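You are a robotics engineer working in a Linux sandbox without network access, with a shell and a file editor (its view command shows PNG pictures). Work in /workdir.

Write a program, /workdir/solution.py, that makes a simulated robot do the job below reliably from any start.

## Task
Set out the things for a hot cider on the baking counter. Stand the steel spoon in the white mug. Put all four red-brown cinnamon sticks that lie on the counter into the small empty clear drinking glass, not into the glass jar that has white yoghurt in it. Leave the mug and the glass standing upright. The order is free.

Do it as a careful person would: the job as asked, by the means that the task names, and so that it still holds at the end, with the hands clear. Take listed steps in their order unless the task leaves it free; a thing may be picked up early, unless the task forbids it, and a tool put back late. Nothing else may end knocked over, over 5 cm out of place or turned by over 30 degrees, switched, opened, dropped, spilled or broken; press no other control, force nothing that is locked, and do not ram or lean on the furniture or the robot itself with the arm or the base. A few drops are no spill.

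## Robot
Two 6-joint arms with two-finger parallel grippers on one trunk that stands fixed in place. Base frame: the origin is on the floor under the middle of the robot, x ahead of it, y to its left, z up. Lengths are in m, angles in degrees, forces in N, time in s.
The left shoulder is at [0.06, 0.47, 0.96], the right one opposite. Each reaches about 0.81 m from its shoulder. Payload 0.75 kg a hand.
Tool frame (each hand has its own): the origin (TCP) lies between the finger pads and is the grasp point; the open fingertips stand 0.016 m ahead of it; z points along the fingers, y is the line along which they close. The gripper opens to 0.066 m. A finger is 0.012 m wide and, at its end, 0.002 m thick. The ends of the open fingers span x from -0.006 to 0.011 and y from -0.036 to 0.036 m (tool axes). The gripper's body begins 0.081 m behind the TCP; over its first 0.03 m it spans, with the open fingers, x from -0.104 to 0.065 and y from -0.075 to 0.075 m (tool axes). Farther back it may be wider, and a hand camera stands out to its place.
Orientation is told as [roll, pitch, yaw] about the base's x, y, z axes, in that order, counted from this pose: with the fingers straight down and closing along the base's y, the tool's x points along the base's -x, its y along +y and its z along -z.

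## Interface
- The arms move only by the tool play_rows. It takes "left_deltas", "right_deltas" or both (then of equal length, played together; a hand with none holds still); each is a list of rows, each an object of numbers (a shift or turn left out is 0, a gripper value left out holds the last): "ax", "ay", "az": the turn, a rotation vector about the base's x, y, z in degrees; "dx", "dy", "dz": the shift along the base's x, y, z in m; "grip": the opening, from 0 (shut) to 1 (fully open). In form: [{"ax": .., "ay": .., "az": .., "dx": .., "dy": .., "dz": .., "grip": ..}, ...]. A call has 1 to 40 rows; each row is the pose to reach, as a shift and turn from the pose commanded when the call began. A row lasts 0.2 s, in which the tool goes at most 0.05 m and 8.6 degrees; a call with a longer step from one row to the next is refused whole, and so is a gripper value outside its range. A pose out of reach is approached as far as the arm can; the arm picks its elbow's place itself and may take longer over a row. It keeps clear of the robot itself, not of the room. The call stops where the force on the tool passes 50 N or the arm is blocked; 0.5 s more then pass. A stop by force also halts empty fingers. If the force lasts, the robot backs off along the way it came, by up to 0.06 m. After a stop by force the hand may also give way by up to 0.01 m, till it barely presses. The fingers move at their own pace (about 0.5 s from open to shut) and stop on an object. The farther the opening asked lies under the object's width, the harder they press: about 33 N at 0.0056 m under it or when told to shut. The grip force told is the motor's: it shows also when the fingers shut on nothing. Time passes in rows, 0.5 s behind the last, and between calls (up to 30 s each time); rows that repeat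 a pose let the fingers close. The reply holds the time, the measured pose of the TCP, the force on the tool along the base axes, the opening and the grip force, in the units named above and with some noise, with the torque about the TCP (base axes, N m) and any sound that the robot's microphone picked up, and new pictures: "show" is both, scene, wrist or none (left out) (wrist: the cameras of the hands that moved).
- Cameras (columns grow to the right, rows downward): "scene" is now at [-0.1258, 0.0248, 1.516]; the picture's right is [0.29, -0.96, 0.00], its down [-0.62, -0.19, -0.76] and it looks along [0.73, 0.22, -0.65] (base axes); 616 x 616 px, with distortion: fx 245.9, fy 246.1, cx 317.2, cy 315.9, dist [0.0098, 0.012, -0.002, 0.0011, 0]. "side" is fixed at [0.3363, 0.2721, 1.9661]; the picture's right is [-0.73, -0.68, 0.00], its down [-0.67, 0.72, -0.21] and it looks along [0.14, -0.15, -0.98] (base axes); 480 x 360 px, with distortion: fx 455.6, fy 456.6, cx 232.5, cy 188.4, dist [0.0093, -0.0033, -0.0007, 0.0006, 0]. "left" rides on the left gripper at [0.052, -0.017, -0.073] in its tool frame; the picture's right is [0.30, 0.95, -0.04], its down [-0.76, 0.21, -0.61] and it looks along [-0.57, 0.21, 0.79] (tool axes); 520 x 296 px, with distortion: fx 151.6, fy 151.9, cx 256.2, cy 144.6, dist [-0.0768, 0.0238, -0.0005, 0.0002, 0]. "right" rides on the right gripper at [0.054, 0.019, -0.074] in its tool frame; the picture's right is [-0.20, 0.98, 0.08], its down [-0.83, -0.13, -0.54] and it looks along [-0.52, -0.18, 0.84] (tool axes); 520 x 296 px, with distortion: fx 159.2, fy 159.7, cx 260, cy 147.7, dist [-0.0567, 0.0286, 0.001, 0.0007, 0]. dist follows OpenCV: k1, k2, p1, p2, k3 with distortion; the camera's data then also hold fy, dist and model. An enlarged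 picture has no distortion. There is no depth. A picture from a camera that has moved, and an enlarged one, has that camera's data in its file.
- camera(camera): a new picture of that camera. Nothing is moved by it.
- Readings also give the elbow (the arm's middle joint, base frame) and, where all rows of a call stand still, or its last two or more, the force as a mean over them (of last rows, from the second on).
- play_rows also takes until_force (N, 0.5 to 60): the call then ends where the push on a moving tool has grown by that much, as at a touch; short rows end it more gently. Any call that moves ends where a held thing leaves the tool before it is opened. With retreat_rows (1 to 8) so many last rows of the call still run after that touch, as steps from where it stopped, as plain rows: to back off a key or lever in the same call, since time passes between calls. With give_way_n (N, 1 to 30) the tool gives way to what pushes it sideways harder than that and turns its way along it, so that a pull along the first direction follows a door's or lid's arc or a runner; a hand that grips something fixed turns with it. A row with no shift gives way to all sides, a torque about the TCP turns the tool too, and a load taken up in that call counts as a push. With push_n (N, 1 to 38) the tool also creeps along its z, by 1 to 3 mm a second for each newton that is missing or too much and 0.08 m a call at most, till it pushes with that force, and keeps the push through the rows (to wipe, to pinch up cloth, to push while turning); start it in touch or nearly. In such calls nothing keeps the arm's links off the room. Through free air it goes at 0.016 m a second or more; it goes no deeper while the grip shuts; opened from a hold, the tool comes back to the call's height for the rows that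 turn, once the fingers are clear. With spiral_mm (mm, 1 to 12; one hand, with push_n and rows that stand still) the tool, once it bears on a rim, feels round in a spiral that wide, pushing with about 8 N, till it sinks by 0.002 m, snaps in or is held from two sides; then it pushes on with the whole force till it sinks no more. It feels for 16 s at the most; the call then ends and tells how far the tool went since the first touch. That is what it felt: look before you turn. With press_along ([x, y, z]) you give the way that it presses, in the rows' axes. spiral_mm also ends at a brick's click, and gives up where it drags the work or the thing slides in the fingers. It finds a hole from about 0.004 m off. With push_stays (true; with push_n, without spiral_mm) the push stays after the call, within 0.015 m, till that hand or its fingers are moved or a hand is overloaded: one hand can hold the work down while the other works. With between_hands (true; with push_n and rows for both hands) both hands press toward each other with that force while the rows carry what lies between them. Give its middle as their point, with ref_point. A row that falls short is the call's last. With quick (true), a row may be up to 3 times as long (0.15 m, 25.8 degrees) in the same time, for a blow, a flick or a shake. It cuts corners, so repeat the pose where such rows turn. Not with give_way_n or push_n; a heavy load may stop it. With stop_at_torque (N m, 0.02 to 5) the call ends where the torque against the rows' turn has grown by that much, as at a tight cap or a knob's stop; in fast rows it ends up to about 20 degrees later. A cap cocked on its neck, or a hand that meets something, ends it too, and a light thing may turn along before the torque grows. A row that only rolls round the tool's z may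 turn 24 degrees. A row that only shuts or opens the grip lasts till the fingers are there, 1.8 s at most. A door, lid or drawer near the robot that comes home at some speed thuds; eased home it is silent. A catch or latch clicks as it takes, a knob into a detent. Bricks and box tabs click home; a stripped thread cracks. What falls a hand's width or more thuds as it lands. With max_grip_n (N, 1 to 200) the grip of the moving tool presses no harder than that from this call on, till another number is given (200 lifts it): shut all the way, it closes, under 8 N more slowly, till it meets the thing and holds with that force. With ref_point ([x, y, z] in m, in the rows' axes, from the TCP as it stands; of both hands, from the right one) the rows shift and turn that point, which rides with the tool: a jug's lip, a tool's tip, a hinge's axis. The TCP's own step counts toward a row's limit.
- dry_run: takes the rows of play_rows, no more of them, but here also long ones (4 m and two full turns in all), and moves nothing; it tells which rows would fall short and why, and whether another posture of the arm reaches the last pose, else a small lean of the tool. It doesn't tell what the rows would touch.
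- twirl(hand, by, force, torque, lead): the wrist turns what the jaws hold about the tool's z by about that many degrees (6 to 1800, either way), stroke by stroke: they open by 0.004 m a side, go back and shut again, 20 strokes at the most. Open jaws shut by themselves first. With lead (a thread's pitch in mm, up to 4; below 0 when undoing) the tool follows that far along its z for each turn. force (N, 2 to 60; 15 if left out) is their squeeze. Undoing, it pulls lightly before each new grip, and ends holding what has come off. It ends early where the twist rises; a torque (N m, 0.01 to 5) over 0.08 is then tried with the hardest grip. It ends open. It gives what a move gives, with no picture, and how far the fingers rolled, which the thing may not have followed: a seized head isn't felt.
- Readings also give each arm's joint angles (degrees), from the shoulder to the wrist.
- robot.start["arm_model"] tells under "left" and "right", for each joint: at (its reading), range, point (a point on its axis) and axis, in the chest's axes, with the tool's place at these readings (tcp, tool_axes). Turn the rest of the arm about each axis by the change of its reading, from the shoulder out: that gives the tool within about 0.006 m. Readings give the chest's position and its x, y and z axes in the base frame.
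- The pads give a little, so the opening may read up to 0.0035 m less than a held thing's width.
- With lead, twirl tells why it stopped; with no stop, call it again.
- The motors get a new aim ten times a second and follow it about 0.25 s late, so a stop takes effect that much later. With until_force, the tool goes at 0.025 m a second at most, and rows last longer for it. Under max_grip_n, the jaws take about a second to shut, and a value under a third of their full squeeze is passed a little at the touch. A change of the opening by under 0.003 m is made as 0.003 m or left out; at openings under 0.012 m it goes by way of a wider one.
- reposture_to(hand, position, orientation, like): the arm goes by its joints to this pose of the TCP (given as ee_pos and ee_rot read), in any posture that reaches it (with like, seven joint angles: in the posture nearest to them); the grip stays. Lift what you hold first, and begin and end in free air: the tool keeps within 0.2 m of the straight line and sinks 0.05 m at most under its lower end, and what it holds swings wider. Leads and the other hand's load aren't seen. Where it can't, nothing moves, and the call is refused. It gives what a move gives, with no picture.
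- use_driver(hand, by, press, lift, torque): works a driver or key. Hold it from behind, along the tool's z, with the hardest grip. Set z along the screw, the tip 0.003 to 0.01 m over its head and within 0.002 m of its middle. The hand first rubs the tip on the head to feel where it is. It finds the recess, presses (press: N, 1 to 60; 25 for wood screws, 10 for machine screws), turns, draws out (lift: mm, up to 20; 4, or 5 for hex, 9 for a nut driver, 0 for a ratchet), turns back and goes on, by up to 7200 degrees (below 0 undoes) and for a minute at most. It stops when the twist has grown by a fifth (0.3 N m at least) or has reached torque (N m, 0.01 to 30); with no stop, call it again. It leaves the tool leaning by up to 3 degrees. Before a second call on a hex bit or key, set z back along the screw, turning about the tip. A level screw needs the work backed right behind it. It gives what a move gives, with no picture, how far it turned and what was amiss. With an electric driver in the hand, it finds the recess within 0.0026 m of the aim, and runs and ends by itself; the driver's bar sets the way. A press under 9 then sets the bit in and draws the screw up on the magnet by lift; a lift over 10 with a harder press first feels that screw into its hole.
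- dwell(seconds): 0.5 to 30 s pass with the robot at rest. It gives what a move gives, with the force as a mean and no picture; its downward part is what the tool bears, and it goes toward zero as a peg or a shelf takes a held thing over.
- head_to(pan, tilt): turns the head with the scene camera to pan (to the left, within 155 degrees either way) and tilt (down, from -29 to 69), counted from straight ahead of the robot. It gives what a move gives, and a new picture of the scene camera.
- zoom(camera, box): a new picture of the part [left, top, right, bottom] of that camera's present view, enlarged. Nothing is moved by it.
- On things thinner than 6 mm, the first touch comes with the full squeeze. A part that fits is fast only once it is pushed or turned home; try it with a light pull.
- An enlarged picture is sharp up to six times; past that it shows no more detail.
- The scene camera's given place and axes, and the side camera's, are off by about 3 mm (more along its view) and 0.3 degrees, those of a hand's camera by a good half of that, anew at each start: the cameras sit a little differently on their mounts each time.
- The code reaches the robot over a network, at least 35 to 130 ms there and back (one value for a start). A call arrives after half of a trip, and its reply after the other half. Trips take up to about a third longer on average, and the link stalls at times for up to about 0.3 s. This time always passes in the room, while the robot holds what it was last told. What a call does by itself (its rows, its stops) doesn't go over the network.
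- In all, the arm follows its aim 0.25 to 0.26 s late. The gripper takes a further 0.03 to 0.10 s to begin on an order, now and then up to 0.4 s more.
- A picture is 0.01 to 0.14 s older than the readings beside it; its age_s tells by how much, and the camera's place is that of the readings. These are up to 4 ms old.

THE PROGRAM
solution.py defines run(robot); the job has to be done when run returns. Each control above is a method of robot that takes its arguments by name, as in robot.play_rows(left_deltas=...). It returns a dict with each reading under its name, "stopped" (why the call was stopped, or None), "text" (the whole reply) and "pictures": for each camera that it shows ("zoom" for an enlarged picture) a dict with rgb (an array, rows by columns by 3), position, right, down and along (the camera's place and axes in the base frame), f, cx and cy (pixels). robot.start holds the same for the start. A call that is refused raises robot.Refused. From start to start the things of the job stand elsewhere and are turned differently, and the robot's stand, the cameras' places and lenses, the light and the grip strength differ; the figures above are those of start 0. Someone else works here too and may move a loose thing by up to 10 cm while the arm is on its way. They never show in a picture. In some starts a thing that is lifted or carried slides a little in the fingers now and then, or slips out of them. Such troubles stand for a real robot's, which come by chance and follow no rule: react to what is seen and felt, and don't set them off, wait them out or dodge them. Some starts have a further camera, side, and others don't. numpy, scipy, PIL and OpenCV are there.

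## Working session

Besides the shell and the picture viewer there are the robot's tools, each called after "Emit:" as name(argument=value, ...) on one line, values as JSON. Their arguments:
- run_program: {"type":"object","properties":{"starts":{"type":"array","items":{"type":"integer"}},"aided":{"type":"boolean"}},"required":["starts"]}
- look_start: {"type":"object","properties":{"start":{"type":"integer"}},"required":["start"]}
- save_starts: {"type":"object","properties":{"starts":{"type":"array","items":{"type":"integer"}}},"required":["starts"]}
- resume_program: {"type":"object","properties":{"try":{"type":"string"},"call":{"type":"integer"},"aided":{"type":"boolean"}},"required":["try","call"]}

Start 0 reads:
t: 0.0
left_ee_pos: [0.295, 0.2973, 1.2208]
left_ee_rot: [0.3, 0.3, 0.0]
left_contact_force: [-0.1, 0.6, 0.1]
left_moment: [0.0, 0.0, 0.05]
left_finger_gap: 0.0659
left_grasp_force: 0.1
left_joint angles: [36.3, -4.1, 0.0, 62.6, 0.0, 122.1, 36.2]
left_elbow: [0.09, 0.448, 1.264]
right_ee_pos: [0.3002, -0.4701, 1.1574]
right_ee_rot: [-0.1, 0.4, 0.1]
right_contact_force: [0.1, 0.7, 0.0]
right_moment: [0.03, 0.03, 0.01]
right_finger_gap: 0.0659
right_grasp_force: 0.0
right_joint angles: [0.1, -19.3, 0.0, 90.9, -0.1, 108.9, -0.1]
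right_elbow: [0.0171, -0.47, 1.263]
chest position: [0.0001, -0.0, 0.9599]
chest axes: [[1.0, 0.0, 0.0], [0.0, 1.0, 0.0], [0.0, 0.0, 1.0]]
head pan, tilt: [17.0, 40.2]
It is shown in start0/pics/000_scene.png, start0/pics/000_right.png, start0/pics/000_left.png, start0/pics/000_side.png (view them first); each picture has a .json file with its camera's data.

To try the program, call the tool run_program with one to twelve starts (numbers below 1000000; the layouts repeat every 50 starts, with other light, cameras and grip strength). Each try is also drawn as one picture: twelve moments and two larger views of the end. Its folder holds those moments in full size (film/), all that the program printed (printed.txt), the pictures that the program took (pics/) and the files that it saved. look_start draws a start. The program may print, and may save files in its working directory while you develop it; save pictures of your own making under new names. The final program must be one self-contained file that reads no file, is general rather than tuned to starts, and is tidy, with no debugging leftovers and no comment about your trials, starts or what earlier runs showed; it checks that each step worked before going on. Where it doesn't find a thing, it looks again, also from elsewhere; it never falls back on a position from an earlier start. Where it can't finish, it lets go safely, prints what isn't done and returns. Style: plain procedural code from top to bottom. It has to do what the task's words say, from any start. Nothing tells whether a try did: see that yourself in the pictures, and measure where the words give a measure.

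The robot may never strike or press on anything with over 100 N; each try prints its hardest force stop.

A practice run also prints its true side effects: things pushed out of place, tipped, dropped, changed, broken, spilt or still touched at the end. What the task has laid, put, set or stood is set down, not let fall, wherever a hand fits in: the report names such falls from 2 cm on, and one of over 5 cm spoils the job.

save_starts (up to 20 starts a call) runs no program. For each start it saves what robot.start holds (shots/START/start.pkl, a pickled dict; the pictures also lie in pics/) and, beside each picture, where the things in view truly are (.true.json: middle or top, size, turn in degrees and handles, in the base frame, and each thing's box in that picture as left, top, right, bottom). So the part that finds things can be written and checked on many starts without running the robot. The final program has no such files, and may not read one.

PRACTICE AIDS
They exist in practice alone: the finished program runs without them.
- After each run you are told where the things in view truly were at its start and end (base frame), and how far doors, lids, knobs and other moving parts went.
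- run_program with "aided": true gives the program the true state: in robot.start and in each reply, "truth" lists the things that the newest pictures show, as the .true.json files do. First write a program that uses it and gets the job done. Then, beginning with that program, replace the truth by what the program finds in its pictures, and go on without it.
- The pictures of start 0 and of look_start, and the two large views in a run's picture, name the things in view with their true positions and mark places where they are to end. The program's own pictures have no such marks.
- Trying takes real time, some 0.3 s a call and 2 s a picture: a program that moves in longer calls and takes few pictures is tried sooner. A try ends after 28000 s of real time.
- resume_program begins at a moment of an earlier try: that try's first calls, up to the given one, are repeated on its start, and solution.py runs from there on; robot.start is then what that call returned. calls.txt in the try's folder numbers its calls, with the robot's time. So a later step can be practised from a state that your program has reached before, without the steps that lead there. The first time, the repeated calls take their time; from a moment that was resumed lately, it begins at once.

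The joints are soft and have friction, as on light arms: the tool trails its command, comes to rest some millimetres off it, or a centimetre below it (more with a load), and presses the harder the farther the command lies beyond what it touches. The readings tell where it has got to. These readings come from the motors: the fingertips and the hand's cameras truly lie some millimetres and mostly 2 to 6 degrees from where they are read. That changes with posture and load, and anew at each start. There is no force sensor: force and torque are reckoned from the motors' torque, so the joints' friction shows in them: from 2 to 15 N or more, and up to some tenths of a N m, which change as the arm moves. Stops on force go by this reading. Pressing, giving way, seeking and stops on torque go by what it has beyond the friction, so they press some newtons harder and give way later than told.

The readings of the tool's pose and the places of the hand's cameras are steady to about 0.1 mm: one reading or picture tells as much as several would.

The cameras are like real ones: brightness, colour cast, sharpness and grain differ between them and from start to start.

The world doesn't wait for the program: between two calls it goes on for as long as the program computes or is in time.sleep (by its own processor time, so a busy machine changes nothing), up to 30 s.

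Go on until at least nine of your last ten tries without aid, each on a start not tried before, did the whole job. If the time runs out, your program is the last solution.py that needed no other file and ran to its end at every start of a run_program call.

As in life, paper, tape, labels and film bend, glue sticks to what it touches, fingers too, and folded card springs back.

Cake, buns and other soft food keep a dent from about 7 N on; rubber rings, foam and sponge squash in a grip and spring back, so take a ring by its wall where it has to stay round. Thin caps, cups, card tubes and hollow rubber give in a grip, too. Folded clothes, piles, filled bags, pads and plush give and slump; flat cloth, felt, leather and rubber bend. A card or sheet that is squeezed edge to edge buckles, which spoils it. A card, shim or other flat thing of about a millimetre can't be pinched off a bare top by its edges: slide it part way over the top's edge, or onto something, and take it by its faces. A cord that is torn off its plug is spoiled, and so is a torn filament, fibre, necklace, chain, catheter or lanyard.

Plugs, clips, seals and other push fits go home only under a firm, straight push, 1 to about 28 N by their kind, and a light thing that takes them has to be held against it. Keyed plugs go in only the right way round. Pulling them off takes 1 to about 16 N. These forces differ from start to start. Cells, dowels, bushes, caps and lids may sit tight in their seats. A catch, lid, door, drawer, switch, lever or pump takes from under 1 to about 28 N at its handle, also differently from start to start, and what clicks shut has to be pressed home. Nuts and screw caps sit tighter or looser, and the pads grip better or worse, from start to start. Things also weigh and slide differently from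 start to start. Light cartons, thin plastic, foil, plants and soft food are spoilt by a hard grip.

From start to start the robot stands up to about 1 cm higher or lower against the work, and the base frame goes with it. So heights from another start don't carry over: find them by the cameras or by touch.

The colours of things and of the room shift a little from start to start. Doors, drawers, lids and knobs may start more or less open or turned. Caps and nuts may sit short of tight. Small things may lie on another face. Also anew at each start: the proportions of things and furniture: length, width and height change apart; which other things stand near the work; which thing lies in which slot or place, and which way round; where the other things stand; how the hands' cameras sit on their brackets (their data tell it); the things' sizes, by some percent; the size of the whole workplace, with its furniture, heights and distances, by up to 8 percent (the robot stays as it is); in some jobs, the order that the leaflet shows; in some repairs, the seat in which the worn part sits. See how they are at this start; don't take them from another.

```bash
cd /workdir; ls -laR . | head -50; cat start0/pics/*.json; nproc; free -g; python3 -c "import cv2, numpy, scipy; print(cv2.__version__, numpy.__version__, scipy.__version__)"; pip list 2>/dev/null
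```

```text
.:
total 16
drwxr-xr-x  4 agent agent 4096 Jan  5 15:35 .
drwxr-xr-x 22 root  root  4096 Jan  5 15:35 ..
drwxr-xr-x  2 agent agent 4096 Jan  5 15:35 pics
drwxr-xr-x  3 agent agent 4096 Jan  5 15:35 start0

./pics:
total 8
drwxr-xr-x 2 agent agent 4096 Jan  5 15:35 .
drwxr-xr-x 4 agent agent 4096 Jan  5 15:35 ..

./start0:
total 12
drwxr-xr-x 3 agent agent 4096 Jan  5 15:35 .
drwxr-xr-x 4 agent agent 4096 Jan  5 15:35 ..
drwxr-xr-x 2 agent agent 4096 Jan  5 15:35 pics

./start0/pics:
total 1232
drwxr-xr-x 2 agent agent   4096 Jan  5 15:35 .
drwxr-xr-x 3 agent agent   4096 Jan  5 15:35 ..
-rw-r--r-- 1 agent agent    277 Jan  1  1970 000_left.json
-rw-r--r-- 1 agent agent 205653 Jan  1  1970 000_left.png
-rw-r--r-- 1 agent agent    278 Jan  1  1970 000_right.json
-rw-r--r-- 1 agent agent 236509 Jan  1  1970 000_right.png
-rw-r--r-- 1 agent agent    271 Jan  1  1970 000_scene.json
-rw-r--r-- 1 agent agent 535658 Jan  1  1970 000_scene.png
-rw-r--r-- 1 agent agent    277 Jan  1  1970 000_side.json
-rw-r--r-- 1 agent agent 251149 Jan  1  1970 000_side.png
{"position": [0.2431, 0.2806, 1.2951], "right": [-0.2969, 0.9539, 0.0434], "down": [0.7655, 0.2107, 0.6079], "along": [0.5707, 0.2136, -0.7929], "f": 151.6, "cx": 256.2, "cy": 144.6, "fy": 151.9, "dist": [-0.0768, 0.0238, -0.0005, 0.0002, 0], "model": "radial", "age_s": 0.029}{"position": [0.2475, -0.4509, 1.2308], "right": [0.2031, 0.9752, -0.0884], "down": [0.8346, -0.1252, 0.5365], "along": [0.5121, -0.1828, -0.8392], "f": 159.2, "cx": 260.0, "cy": 147.7, "fy": 159.7, "dist": [-0.0567, 0.0286, 0.001, 0.0007, 0], "model": "radial", "age_s": 0.029}{"position": [-0.1258, 0.0248, 1.516], "right": [0.292, -0.9564, 0.0], "down": [-0.6172, -0.1884, -0.7639], "along": [0.7306, 0.223, -0.6453], "f": 245.9, "cx": 317.2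, "cy": 315.9, "fy": 246.1, "dist": [0.0098, 0.012, -0.002, 0.0011, 0], "model": "radial", "age_s": 0.03}{"position": [0.3363, 0.2721, 1.9661], "right": [-0.7324, -0.6809, 0.0], "down": [-0.6658, 0.7162, -0.2094], "along": [0.1426, -0.1534, -0.9778], "f": 455.6, "cx": 232.5, "cy": 188.4, "fy": 456.6, "dist": [0.0093, -0.0033, -0.0007, 0.0006, 0], "model": "radial", "age_s": 0.03}2
               total        used        free      shared  buff/cache   available
Mem:               3           0           3           0           0           3
Swap:              0           0           0
4.12.0 2.3.5 1.16.1
```

View /workdir/start0/pics/000_scene.png

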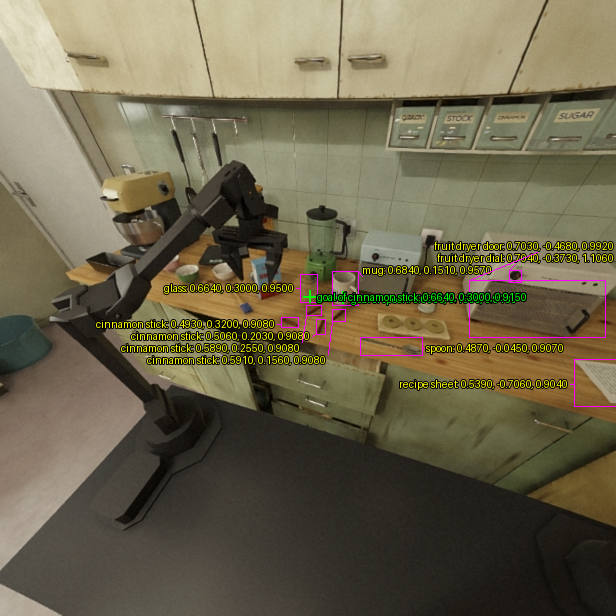

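View /workdir/start0/pics/000_side.png

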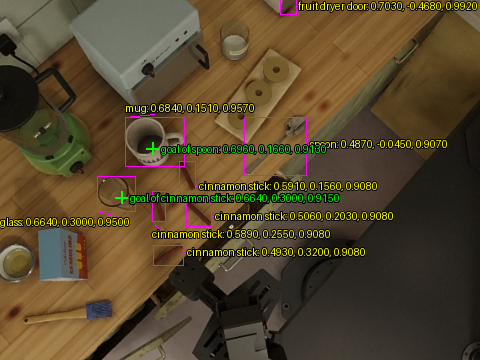

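View /workdir/start0/pics/000_left.png

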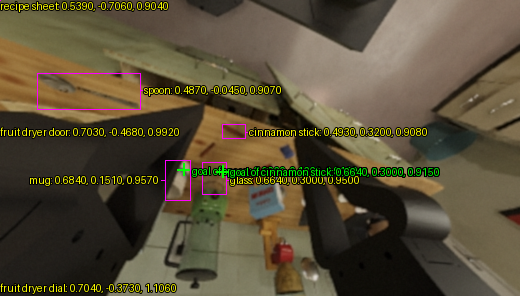

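View /workdir/start0/pics/000_right.png

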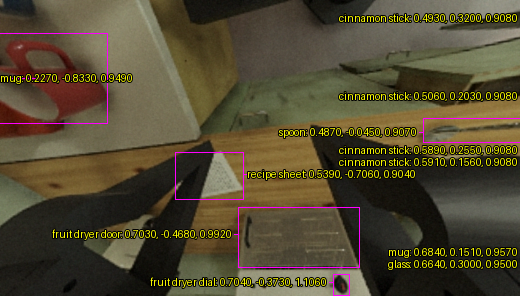

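Emit:
save_starts(starts=[0,1,2,3,4,5,6,7,8,9,10,11,12,13,14,15,16,17,18,19])

```text
shots/0: start.pkl, pics/000_scene.true.json, pics/000_right.true.json, pics/000_left.true.json, pics/000_side.true.json
shots/1: start.pkl, pics/000_scene.true.json, pics/000_right.true.json, pics/000_left.true.json, pics/000_side.true.json
shots/2: start.pkl, pics/000_scene.true.json, pics/000_right.true.json, pics/000_left.true.json, pics/000_side.true.json
shots/3: start.pkl, pics/000_scene.true.json, pics/000_right.true.json, pics/000_left.true.json, pics/000_side.true.json
shots/4: start.pkl, pics/000_scene.true.json, pics/000_right.true.json, pics/000_left.true.json, pics/000_side.true.json
shots/5: start.pkl, pics/000_scene.true.json, pics/000_right.true.json, pics/000_left.true.json, pics/000_side.true.json
shots/6: start.pkl, pics/000_scene.true.json, pics/000_right.true.json, pics/000_left.true.json, pics/000_side.true.json
shots/7: start.pkl, pics/000_scene.true.json, pics/000_right.true.json, pics/000_left.true.json, pics/000_side.true.json
shots/8: start.pkl, pics/000_scene.true.json, pics/000_right.true.json, pics/000_left.true.json, pics/000_side.true.json
shots/9: start.pkl, pics/000_scene.true.json, pics/000_right.true.json, pics/000_left.true.json, pics/000_side.true.json
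shots/10: start.pkl, pics/000_scene.true.json, pics/000_right.true.json, pics/000_left.true.json, pics/000_side.true.json
shots/11: start.pkl, pics/000_scene.true.json, pics/000_right.true.json, pics/000_left.true.json, pics/000_side.true.json
shots/12: start.pkl, pics/000_scene.true.json, pics/000_right.true.json, pics/000_left.true.json, pics/000_side.true.json
shots/13: start.pkl, pics/000_scene.true.json, pics/000_right.true.json, pics/000_left.true.json, pics/000_side.true.json
shots/14: start.pkl, pics/000_scene.true.json, pics/000_right.true.json, pics/000_left.true.json, pics/000_side.true.json
shots/15: start.pkl, pics/000_scene.true.json, pics/000_right.true.json, pics/000_left.true.json, pics/000_side.true.json
shots/16: start.pkl, pics/000_scene.true.json, pics/000_right.true.json, pics/000_left.true.json, pics/000_side.true.json
shots/17: start.pkl, pics/000_scene.true.json, pics/000_right.true.json, pics/000_left.true.json, pics/000_side.true.json
shots/18: start.pkl, pics/000_scene.true.json, pics/000_right.true.json, pics/000_left.true.json, pics/000_side.true.json
shots/19: start.pkl, pics/000_scene.true.json, pics/000_right.true.json, pics/000_left.true.json, pics/000_side.true.json
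```

```bash
cd /workdir; ls -la shots/0 shots/0/pics; cat shots/0/pics/000_scene.true.json; python3 -c "
import pickle
d=pickle.load(open('shots/0/start.pkl','rb'))
for k,v in d.items():
    if k=='pictures':
        for c,p in v.items():
            print(c,{a:(b if a!='rgb' else b.shape) for a,b in p.items()})
    else: print(k,repr(v))
"
```

```text
shots/0:
total 2540
drwxr-xr-x  3 agent agent    4096 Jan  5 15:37 .
drwxr-xr-x 22 agent agent    4096 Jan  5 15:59 ..
drwxr-xr-x  2 agent agent    4096 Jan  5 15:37 pics
-rw-r--r--  1 agent agent 2585786 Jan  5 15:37 start.pkl

shots/0/pics:
total 1240
drwxr-xr-x 2 agent agent   4096 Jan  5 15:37 .
drwxr-xr-x 3 agent agent   4096 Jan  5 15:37 ..
-rw-r--r-- 1 agent agent    277 Jan  1  1970 000_left.json
-rw-r--r-- 1 agent agent 200622 Jan  1  1970 000_left.png
-rw-r--r-- 1 agent agent   2190 Jan  1  1970 000_left.true.json
-rw-r--r-- 1 agent agent    278 Jan  1  1970 000_right.json
-rw-r--r-- 1 agent agent 232610 Jan  1  1970 000_right.png
-rw-r--r-- 1 agent agent   2296 Jan  1  1970 000_right.true.json
-rw-r--r-- 1 agent agent    271 Jan  1  1970 000_scene.json
-rw-r--r-- 1 agent agent 545601 Jan  1  1970 000_scene.png
-rw-r--r-- 1 agent agent   2267 Jan  1  1970 000_scene.true.json
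-rw-r--r-- 1 agent agent    277 Jan  1  1970 000_side.json
-rw-r--r-- 1 agent agent 245103 Jan  1  1970 000_side.png
-rw-r--r-- 1 agent agent   2206 Jan  1  1970 000_side.true.json
{"time_s": 0.0, "things": [{"name": "spoon", "centre": [0.487, -0.045, 0.907], "size": [0.199, 0.041, 0.009], "yaw": -94.0, "tilt": 0, "foot_top_z": [0.903, 0.912], "box": [360, 337, 422, 355]}, {"name": "mug", "centre": [0.684, 0.151, 0.957], "size": [0.127, 0.085, 0.108], "yaw": -129.0, "tilt": 0, "foot_top_z": [0.903, 1.011], "handles": [[0.649, 0.107, 0.964]], "box": [332, 271, 358, 305]}, {"name": "cinnamon stick", "centre": [0.506, 0.203, 0.908], "size": [0.075, 0.012, 0.011], "yaw": 0.0, "tilt": 0, "foot_top_z": [0.903, 0.914], "box": [316, 319, 325, 334]}, {"name": "glass", "centre": [0.664, 0.3, 0.95], "size": [0.069, 0.067, 0.093], "yaw": -152.0, "tilt": 0, "foot_top_z": [0.903, 0.996], "box": [300, 274, 317, 302]}, {"name": "cinnamon stick", "centre": [0.493, 0.32, 0.908], "size": [0.075, 0.012, 0.011], "yaw": 74.0, "tilt": 0, "foot_top_z": [0.903, 0.914], "box": [281, 317, 298, 327]}, {"name": "cinnamon stick", "centre": [0.589, 0.255, 0.908], "size": [0.075, 0.012, 0.011], "yaw": -27.0, "tilt": 0, "foot_top_z": [0.903, 0.914], "box": [306, 305, 321, 315]}, {"name": "cinnamon stick", "centre": [0.591, 0.156, 0.908], "size": [0.075, 0.012, 0.011], "yaw": -22.0, "tilt": 0, "foot_top_z": [0.903, 0.914], "box": [332, 309, 345, 321]}, {"name": "fruit dryer dial", "centre": [0.704, -0.373, 1.106], "handles": [[0.698, -0.373, 1.106]], "moves": "turns", "axis": [1.0, -0.04, 0.0], "pivot": [0.714, -0.373, 1.106], "now": 0.0, "shut_open": [0.0, 90.0], "box": [509, 270, 521, 282]}, {"name": "recipe sheet", "centre": [0.539, -0.706, 0.904], "corners": [[0.452, -0.611, 0.903], [0.479, -0.82, 0.903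], [0.626, -0.8, 0.903], [0.598, -0.592, 0.903]], "top_z": 0.906, "own_corners": [[0.598, -0.592, 0.903], [0.452, -0.611, 0.903], [0.479, -0.82, 0.903], [0.626, -0.8, 0.903]], "lies_open": 1.0, "box": [574, 359, 639, 406]}, {"name": "mug", "centre": [0.227, -0.833, 0.949], "size": [0.121, 0.079, 0.091], "yaw": 147.0, "tilt": 0, "foot_top_z": [0.903, 0.995], "handles": [[0.182, -0.804, 0.955]]}, {"name": "fruit dryer door", "centre": [0.703, -0.468, 0.992], "handles": [[0.666, -0.586, 0.988]], "moves": "turns", "axis": [0.0, 0.0, -1.0], "pivot": [0.708, -0.315, 0.903], "now": 0.0, "shut_open": [0.0, 110.0], "box": [469, 280, 605, 337]}]}stopped None
text 't: 0.0\nleft_ee_pos: [0.295, 0.2973, 1.2208]\nleft_ee_rot: [0.3, 0.3, 0.0]\nleft_contact_force: [-0.1, 0.6, 0.1]\nleft_moment: [0.0, 0.0, 0.05]\nleft_finger_gap: 0.0659\nleft_grasp_force: 0.1\nleft_joint angles: [36.3, -4.1, 0.0, 62.6, 0.0, 122.1, 36.2]\nleft_elbow: [0.09, 0.448, 1.264]\nright_ee_pos: [0.3002, -0.4701, 1.1574]\nright_ee_rot: [-0.1, 0.4, 0.1]\nright_contact_force: [0.1, 0.7, 0.0]\nright_moment: [0.03, 0.03, 0.01]\nright_finger_gap: 0.0659\nright_grasp_force: 0.0\nright_joint angles: [0.1, -19.3, 0.0, 90.9, -0.1, 108.9, -0.1]\nright_elbow: [0.0171, -0.47, 1.263]\nchest position: [0.0001, -0.0, 0.9599]\nchest axes: [[1.0, 0.0, 0.0], [0.0, 1.0, 0.0], [0.0, 0.0, 1.0]]\nhead pan, tilt: [17.0, 40.2]'
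t 0.0
left_ee_pos [0.295, 0.2973, 1.2208]
left_ee_rot [0.3, 0.3, 0.0]
left_contact_force [-0.1, 0.6, 0.1]
left_moment [0.0, 0.0, 0.05]
left_finger_gap 0.0659
left_grasp_force 0.1
left_joint angles [36.3, -4.1, 0.0, 62.6, 0.0, 122.1, 36.2]
left_elbow [0.09, 0.448, 1.264]
right_ee_pos [0.3002, -0.4701, 1.1574]
right_ee_rot [-0.1, 0.4, 0.1]
right_contact_force [0.1, 0.7, 0.0]
right_moment [0.03, 0.03, 0.01]
right_finger_gap 0.0659
right_grasp_force 0.0
right_joint angles [0.1, -19.3, 0.0, 90.9, -0.1, 108.9, -0.1]
right_elbow [0.0171, -0.47, 1.263]
chest position [0.0001, -0.0, 0.9599]
chest axes [[1.0, 0.0, 0.0], [0.0, 1.0, 0.0], [0.0, 0.0, 1.0]]
head pan, tilt [17.0, 40.2]
scene {'position': array([-0.1258,  0.0248,  1.516 ]), 'right': array([ 0.292 , -0.9564,  0.    ]), 'down': array([-0.6172, -0.1884, -0.7639]), 'along': array([ 0.7306,  0.223 , -0.6453]), 'f': 245.9, 'cx': 317.2, 'cy': 315.9, 'fy': 246.1, 'dist': array([ 0.0098,  0.012 , -0.002 ,  0.0011,  0.    ]), 'model': 'radial', 'age_s': 0.03, 'rgb': (616, 616, 3)}
right {'position': array([ 0.2475, -0.4509,  1.2308]), 'right': array([ 0.2031,  0.9752, -0.0884]), 'down': array([ 0.8346, -0.1252,  0.5365]), 'along': array([ 0.5121, -0.1828, -0.8392]), 'f': 159.2, 'cx': 260.0, 'cy': 147.7, 'fy': 159.7, 'dist': array([-0.0567,  0.0286,  0.001 ,  0.0007,  0.    ]), 'model': 'radial', 'age_s': 0.029, 'rgb': (296, 520, 3)}
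left {'position': array([0.2431, 0.2806, 1.2951]), 'right': array([-0.2969,  0.9539,  0.0434]), 'down': array([0.7655, 0.2107, 0.6079]), 'along': array([ 0.5707,  0.2136, -0.7929]), 'f': 151.6, 'cx': 256.2, 'cy': 144.6, 'fy': 151.9, 'dist': array([-0.0768,  0.0238, -0.0005,  0.0002,  0.    ]), 'model': 'radial', 'age_s': 0.029, 'rgb': (296, 520, 3)}
side {'position': array([0.3363, 0.2721, 1.9661]), 'right': array([-0.7324, -0.6809,  0.    ]), 'down': array([-0.6658,  0.7162, -0.2094]), 'along': array([ 0.1426, -0.1534, -0.9778]), 'f': 455.6, 'cx': 232.5, 'cy': 188.4, 'fy': 456.6, 'dist': array([ 0.0093, -0.0033, -0.0007,  0.0006,  0.    ]), 'model': 'radial', 'age_s': 0.03, 'rgb': (360, 480, 3)}
arm_model {'left': {'at': [36.31, -4.13, 0.0, 62.55, -0.04, 122.08, 36.23], 'range': [[-175.0, 175.0], [-104.0, 70.0], [0.0, 0.0], [2.0, 178.0], [-175.0, 175.0], [-105.0, 126.0], [-175.0, 175.0]], 'point': [[0.06, 0.47, -0.0481], [0.06, 0.47, 0.0], [0.06, 0.47, 0.0], [0.0905, 0.4476, 0.3035], [0.2278, 0.3467, 0.4082], [0.2964, 0.2963, 0.4606], [0.2957, 0.2969, 0.3558]], 'axis': [[0.0, 0.0, -1.0], [0.5922, 0.8058, 0.0], [0.0, 0.0, 0.0], [0.5922, 0.8058, 0.0], [-0.6865, 0.5045, -0.5236], [0.5919, 0.806, 0.0007], [0.0067, -0.0057, 1.0]], 'slides': [False, False, False, False, False, False, False], 'tcp': [0.2952, 0.2974, 0.2608], 'tool_axes': [[-1.0, 0.0002, 0.0059], [0.0002, 1.0, 0.0057], [-0.0059, 0.0057, -1.0]]}, 'right': {'at': [0.05, -19.26, 0.0, 90.9, -0.1, 108.85, -0.08], 'range': [[-175.0, 175.0], [-104.0, 70.0], [0.0, 0.0], [2.0, 178.0], [-175.0, 175.0], [-105.0, 126.0], [-175.0, 175.0]], 'point': [[0.06, -0.47, -0.048], [0.06, -0.47, 0.0], [0.06, -0.47, 0.0], [0.0172, -0.47, 0.3028], [0.2071, -0.4699, 0.3659], [0.302, -0.4698, 0.3974], [0.3011, -0.47, 0.2926]], 'axis': [[0.0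, 0.0, 1.0], [-0.0009, 1.0, 0.0], [0.0, 0.0, 0.0], [-0.0009, 1.0, 0.0], [0.9491, 0.0009, 0.3151], [-0.0004, 1.0, -0.0017], [-0.0085, -0.0017, -1.0]], 'slides': [False, False, False, False, False, False, False], 'tcp': [0.3003, -0.4701, 0.1976], 'tool_axes': [[-1.0, -0.001, 0.0077], [-0.001, 1.0, -0.0016], [-0.0077, -0.0017, -1.0]]}}
```

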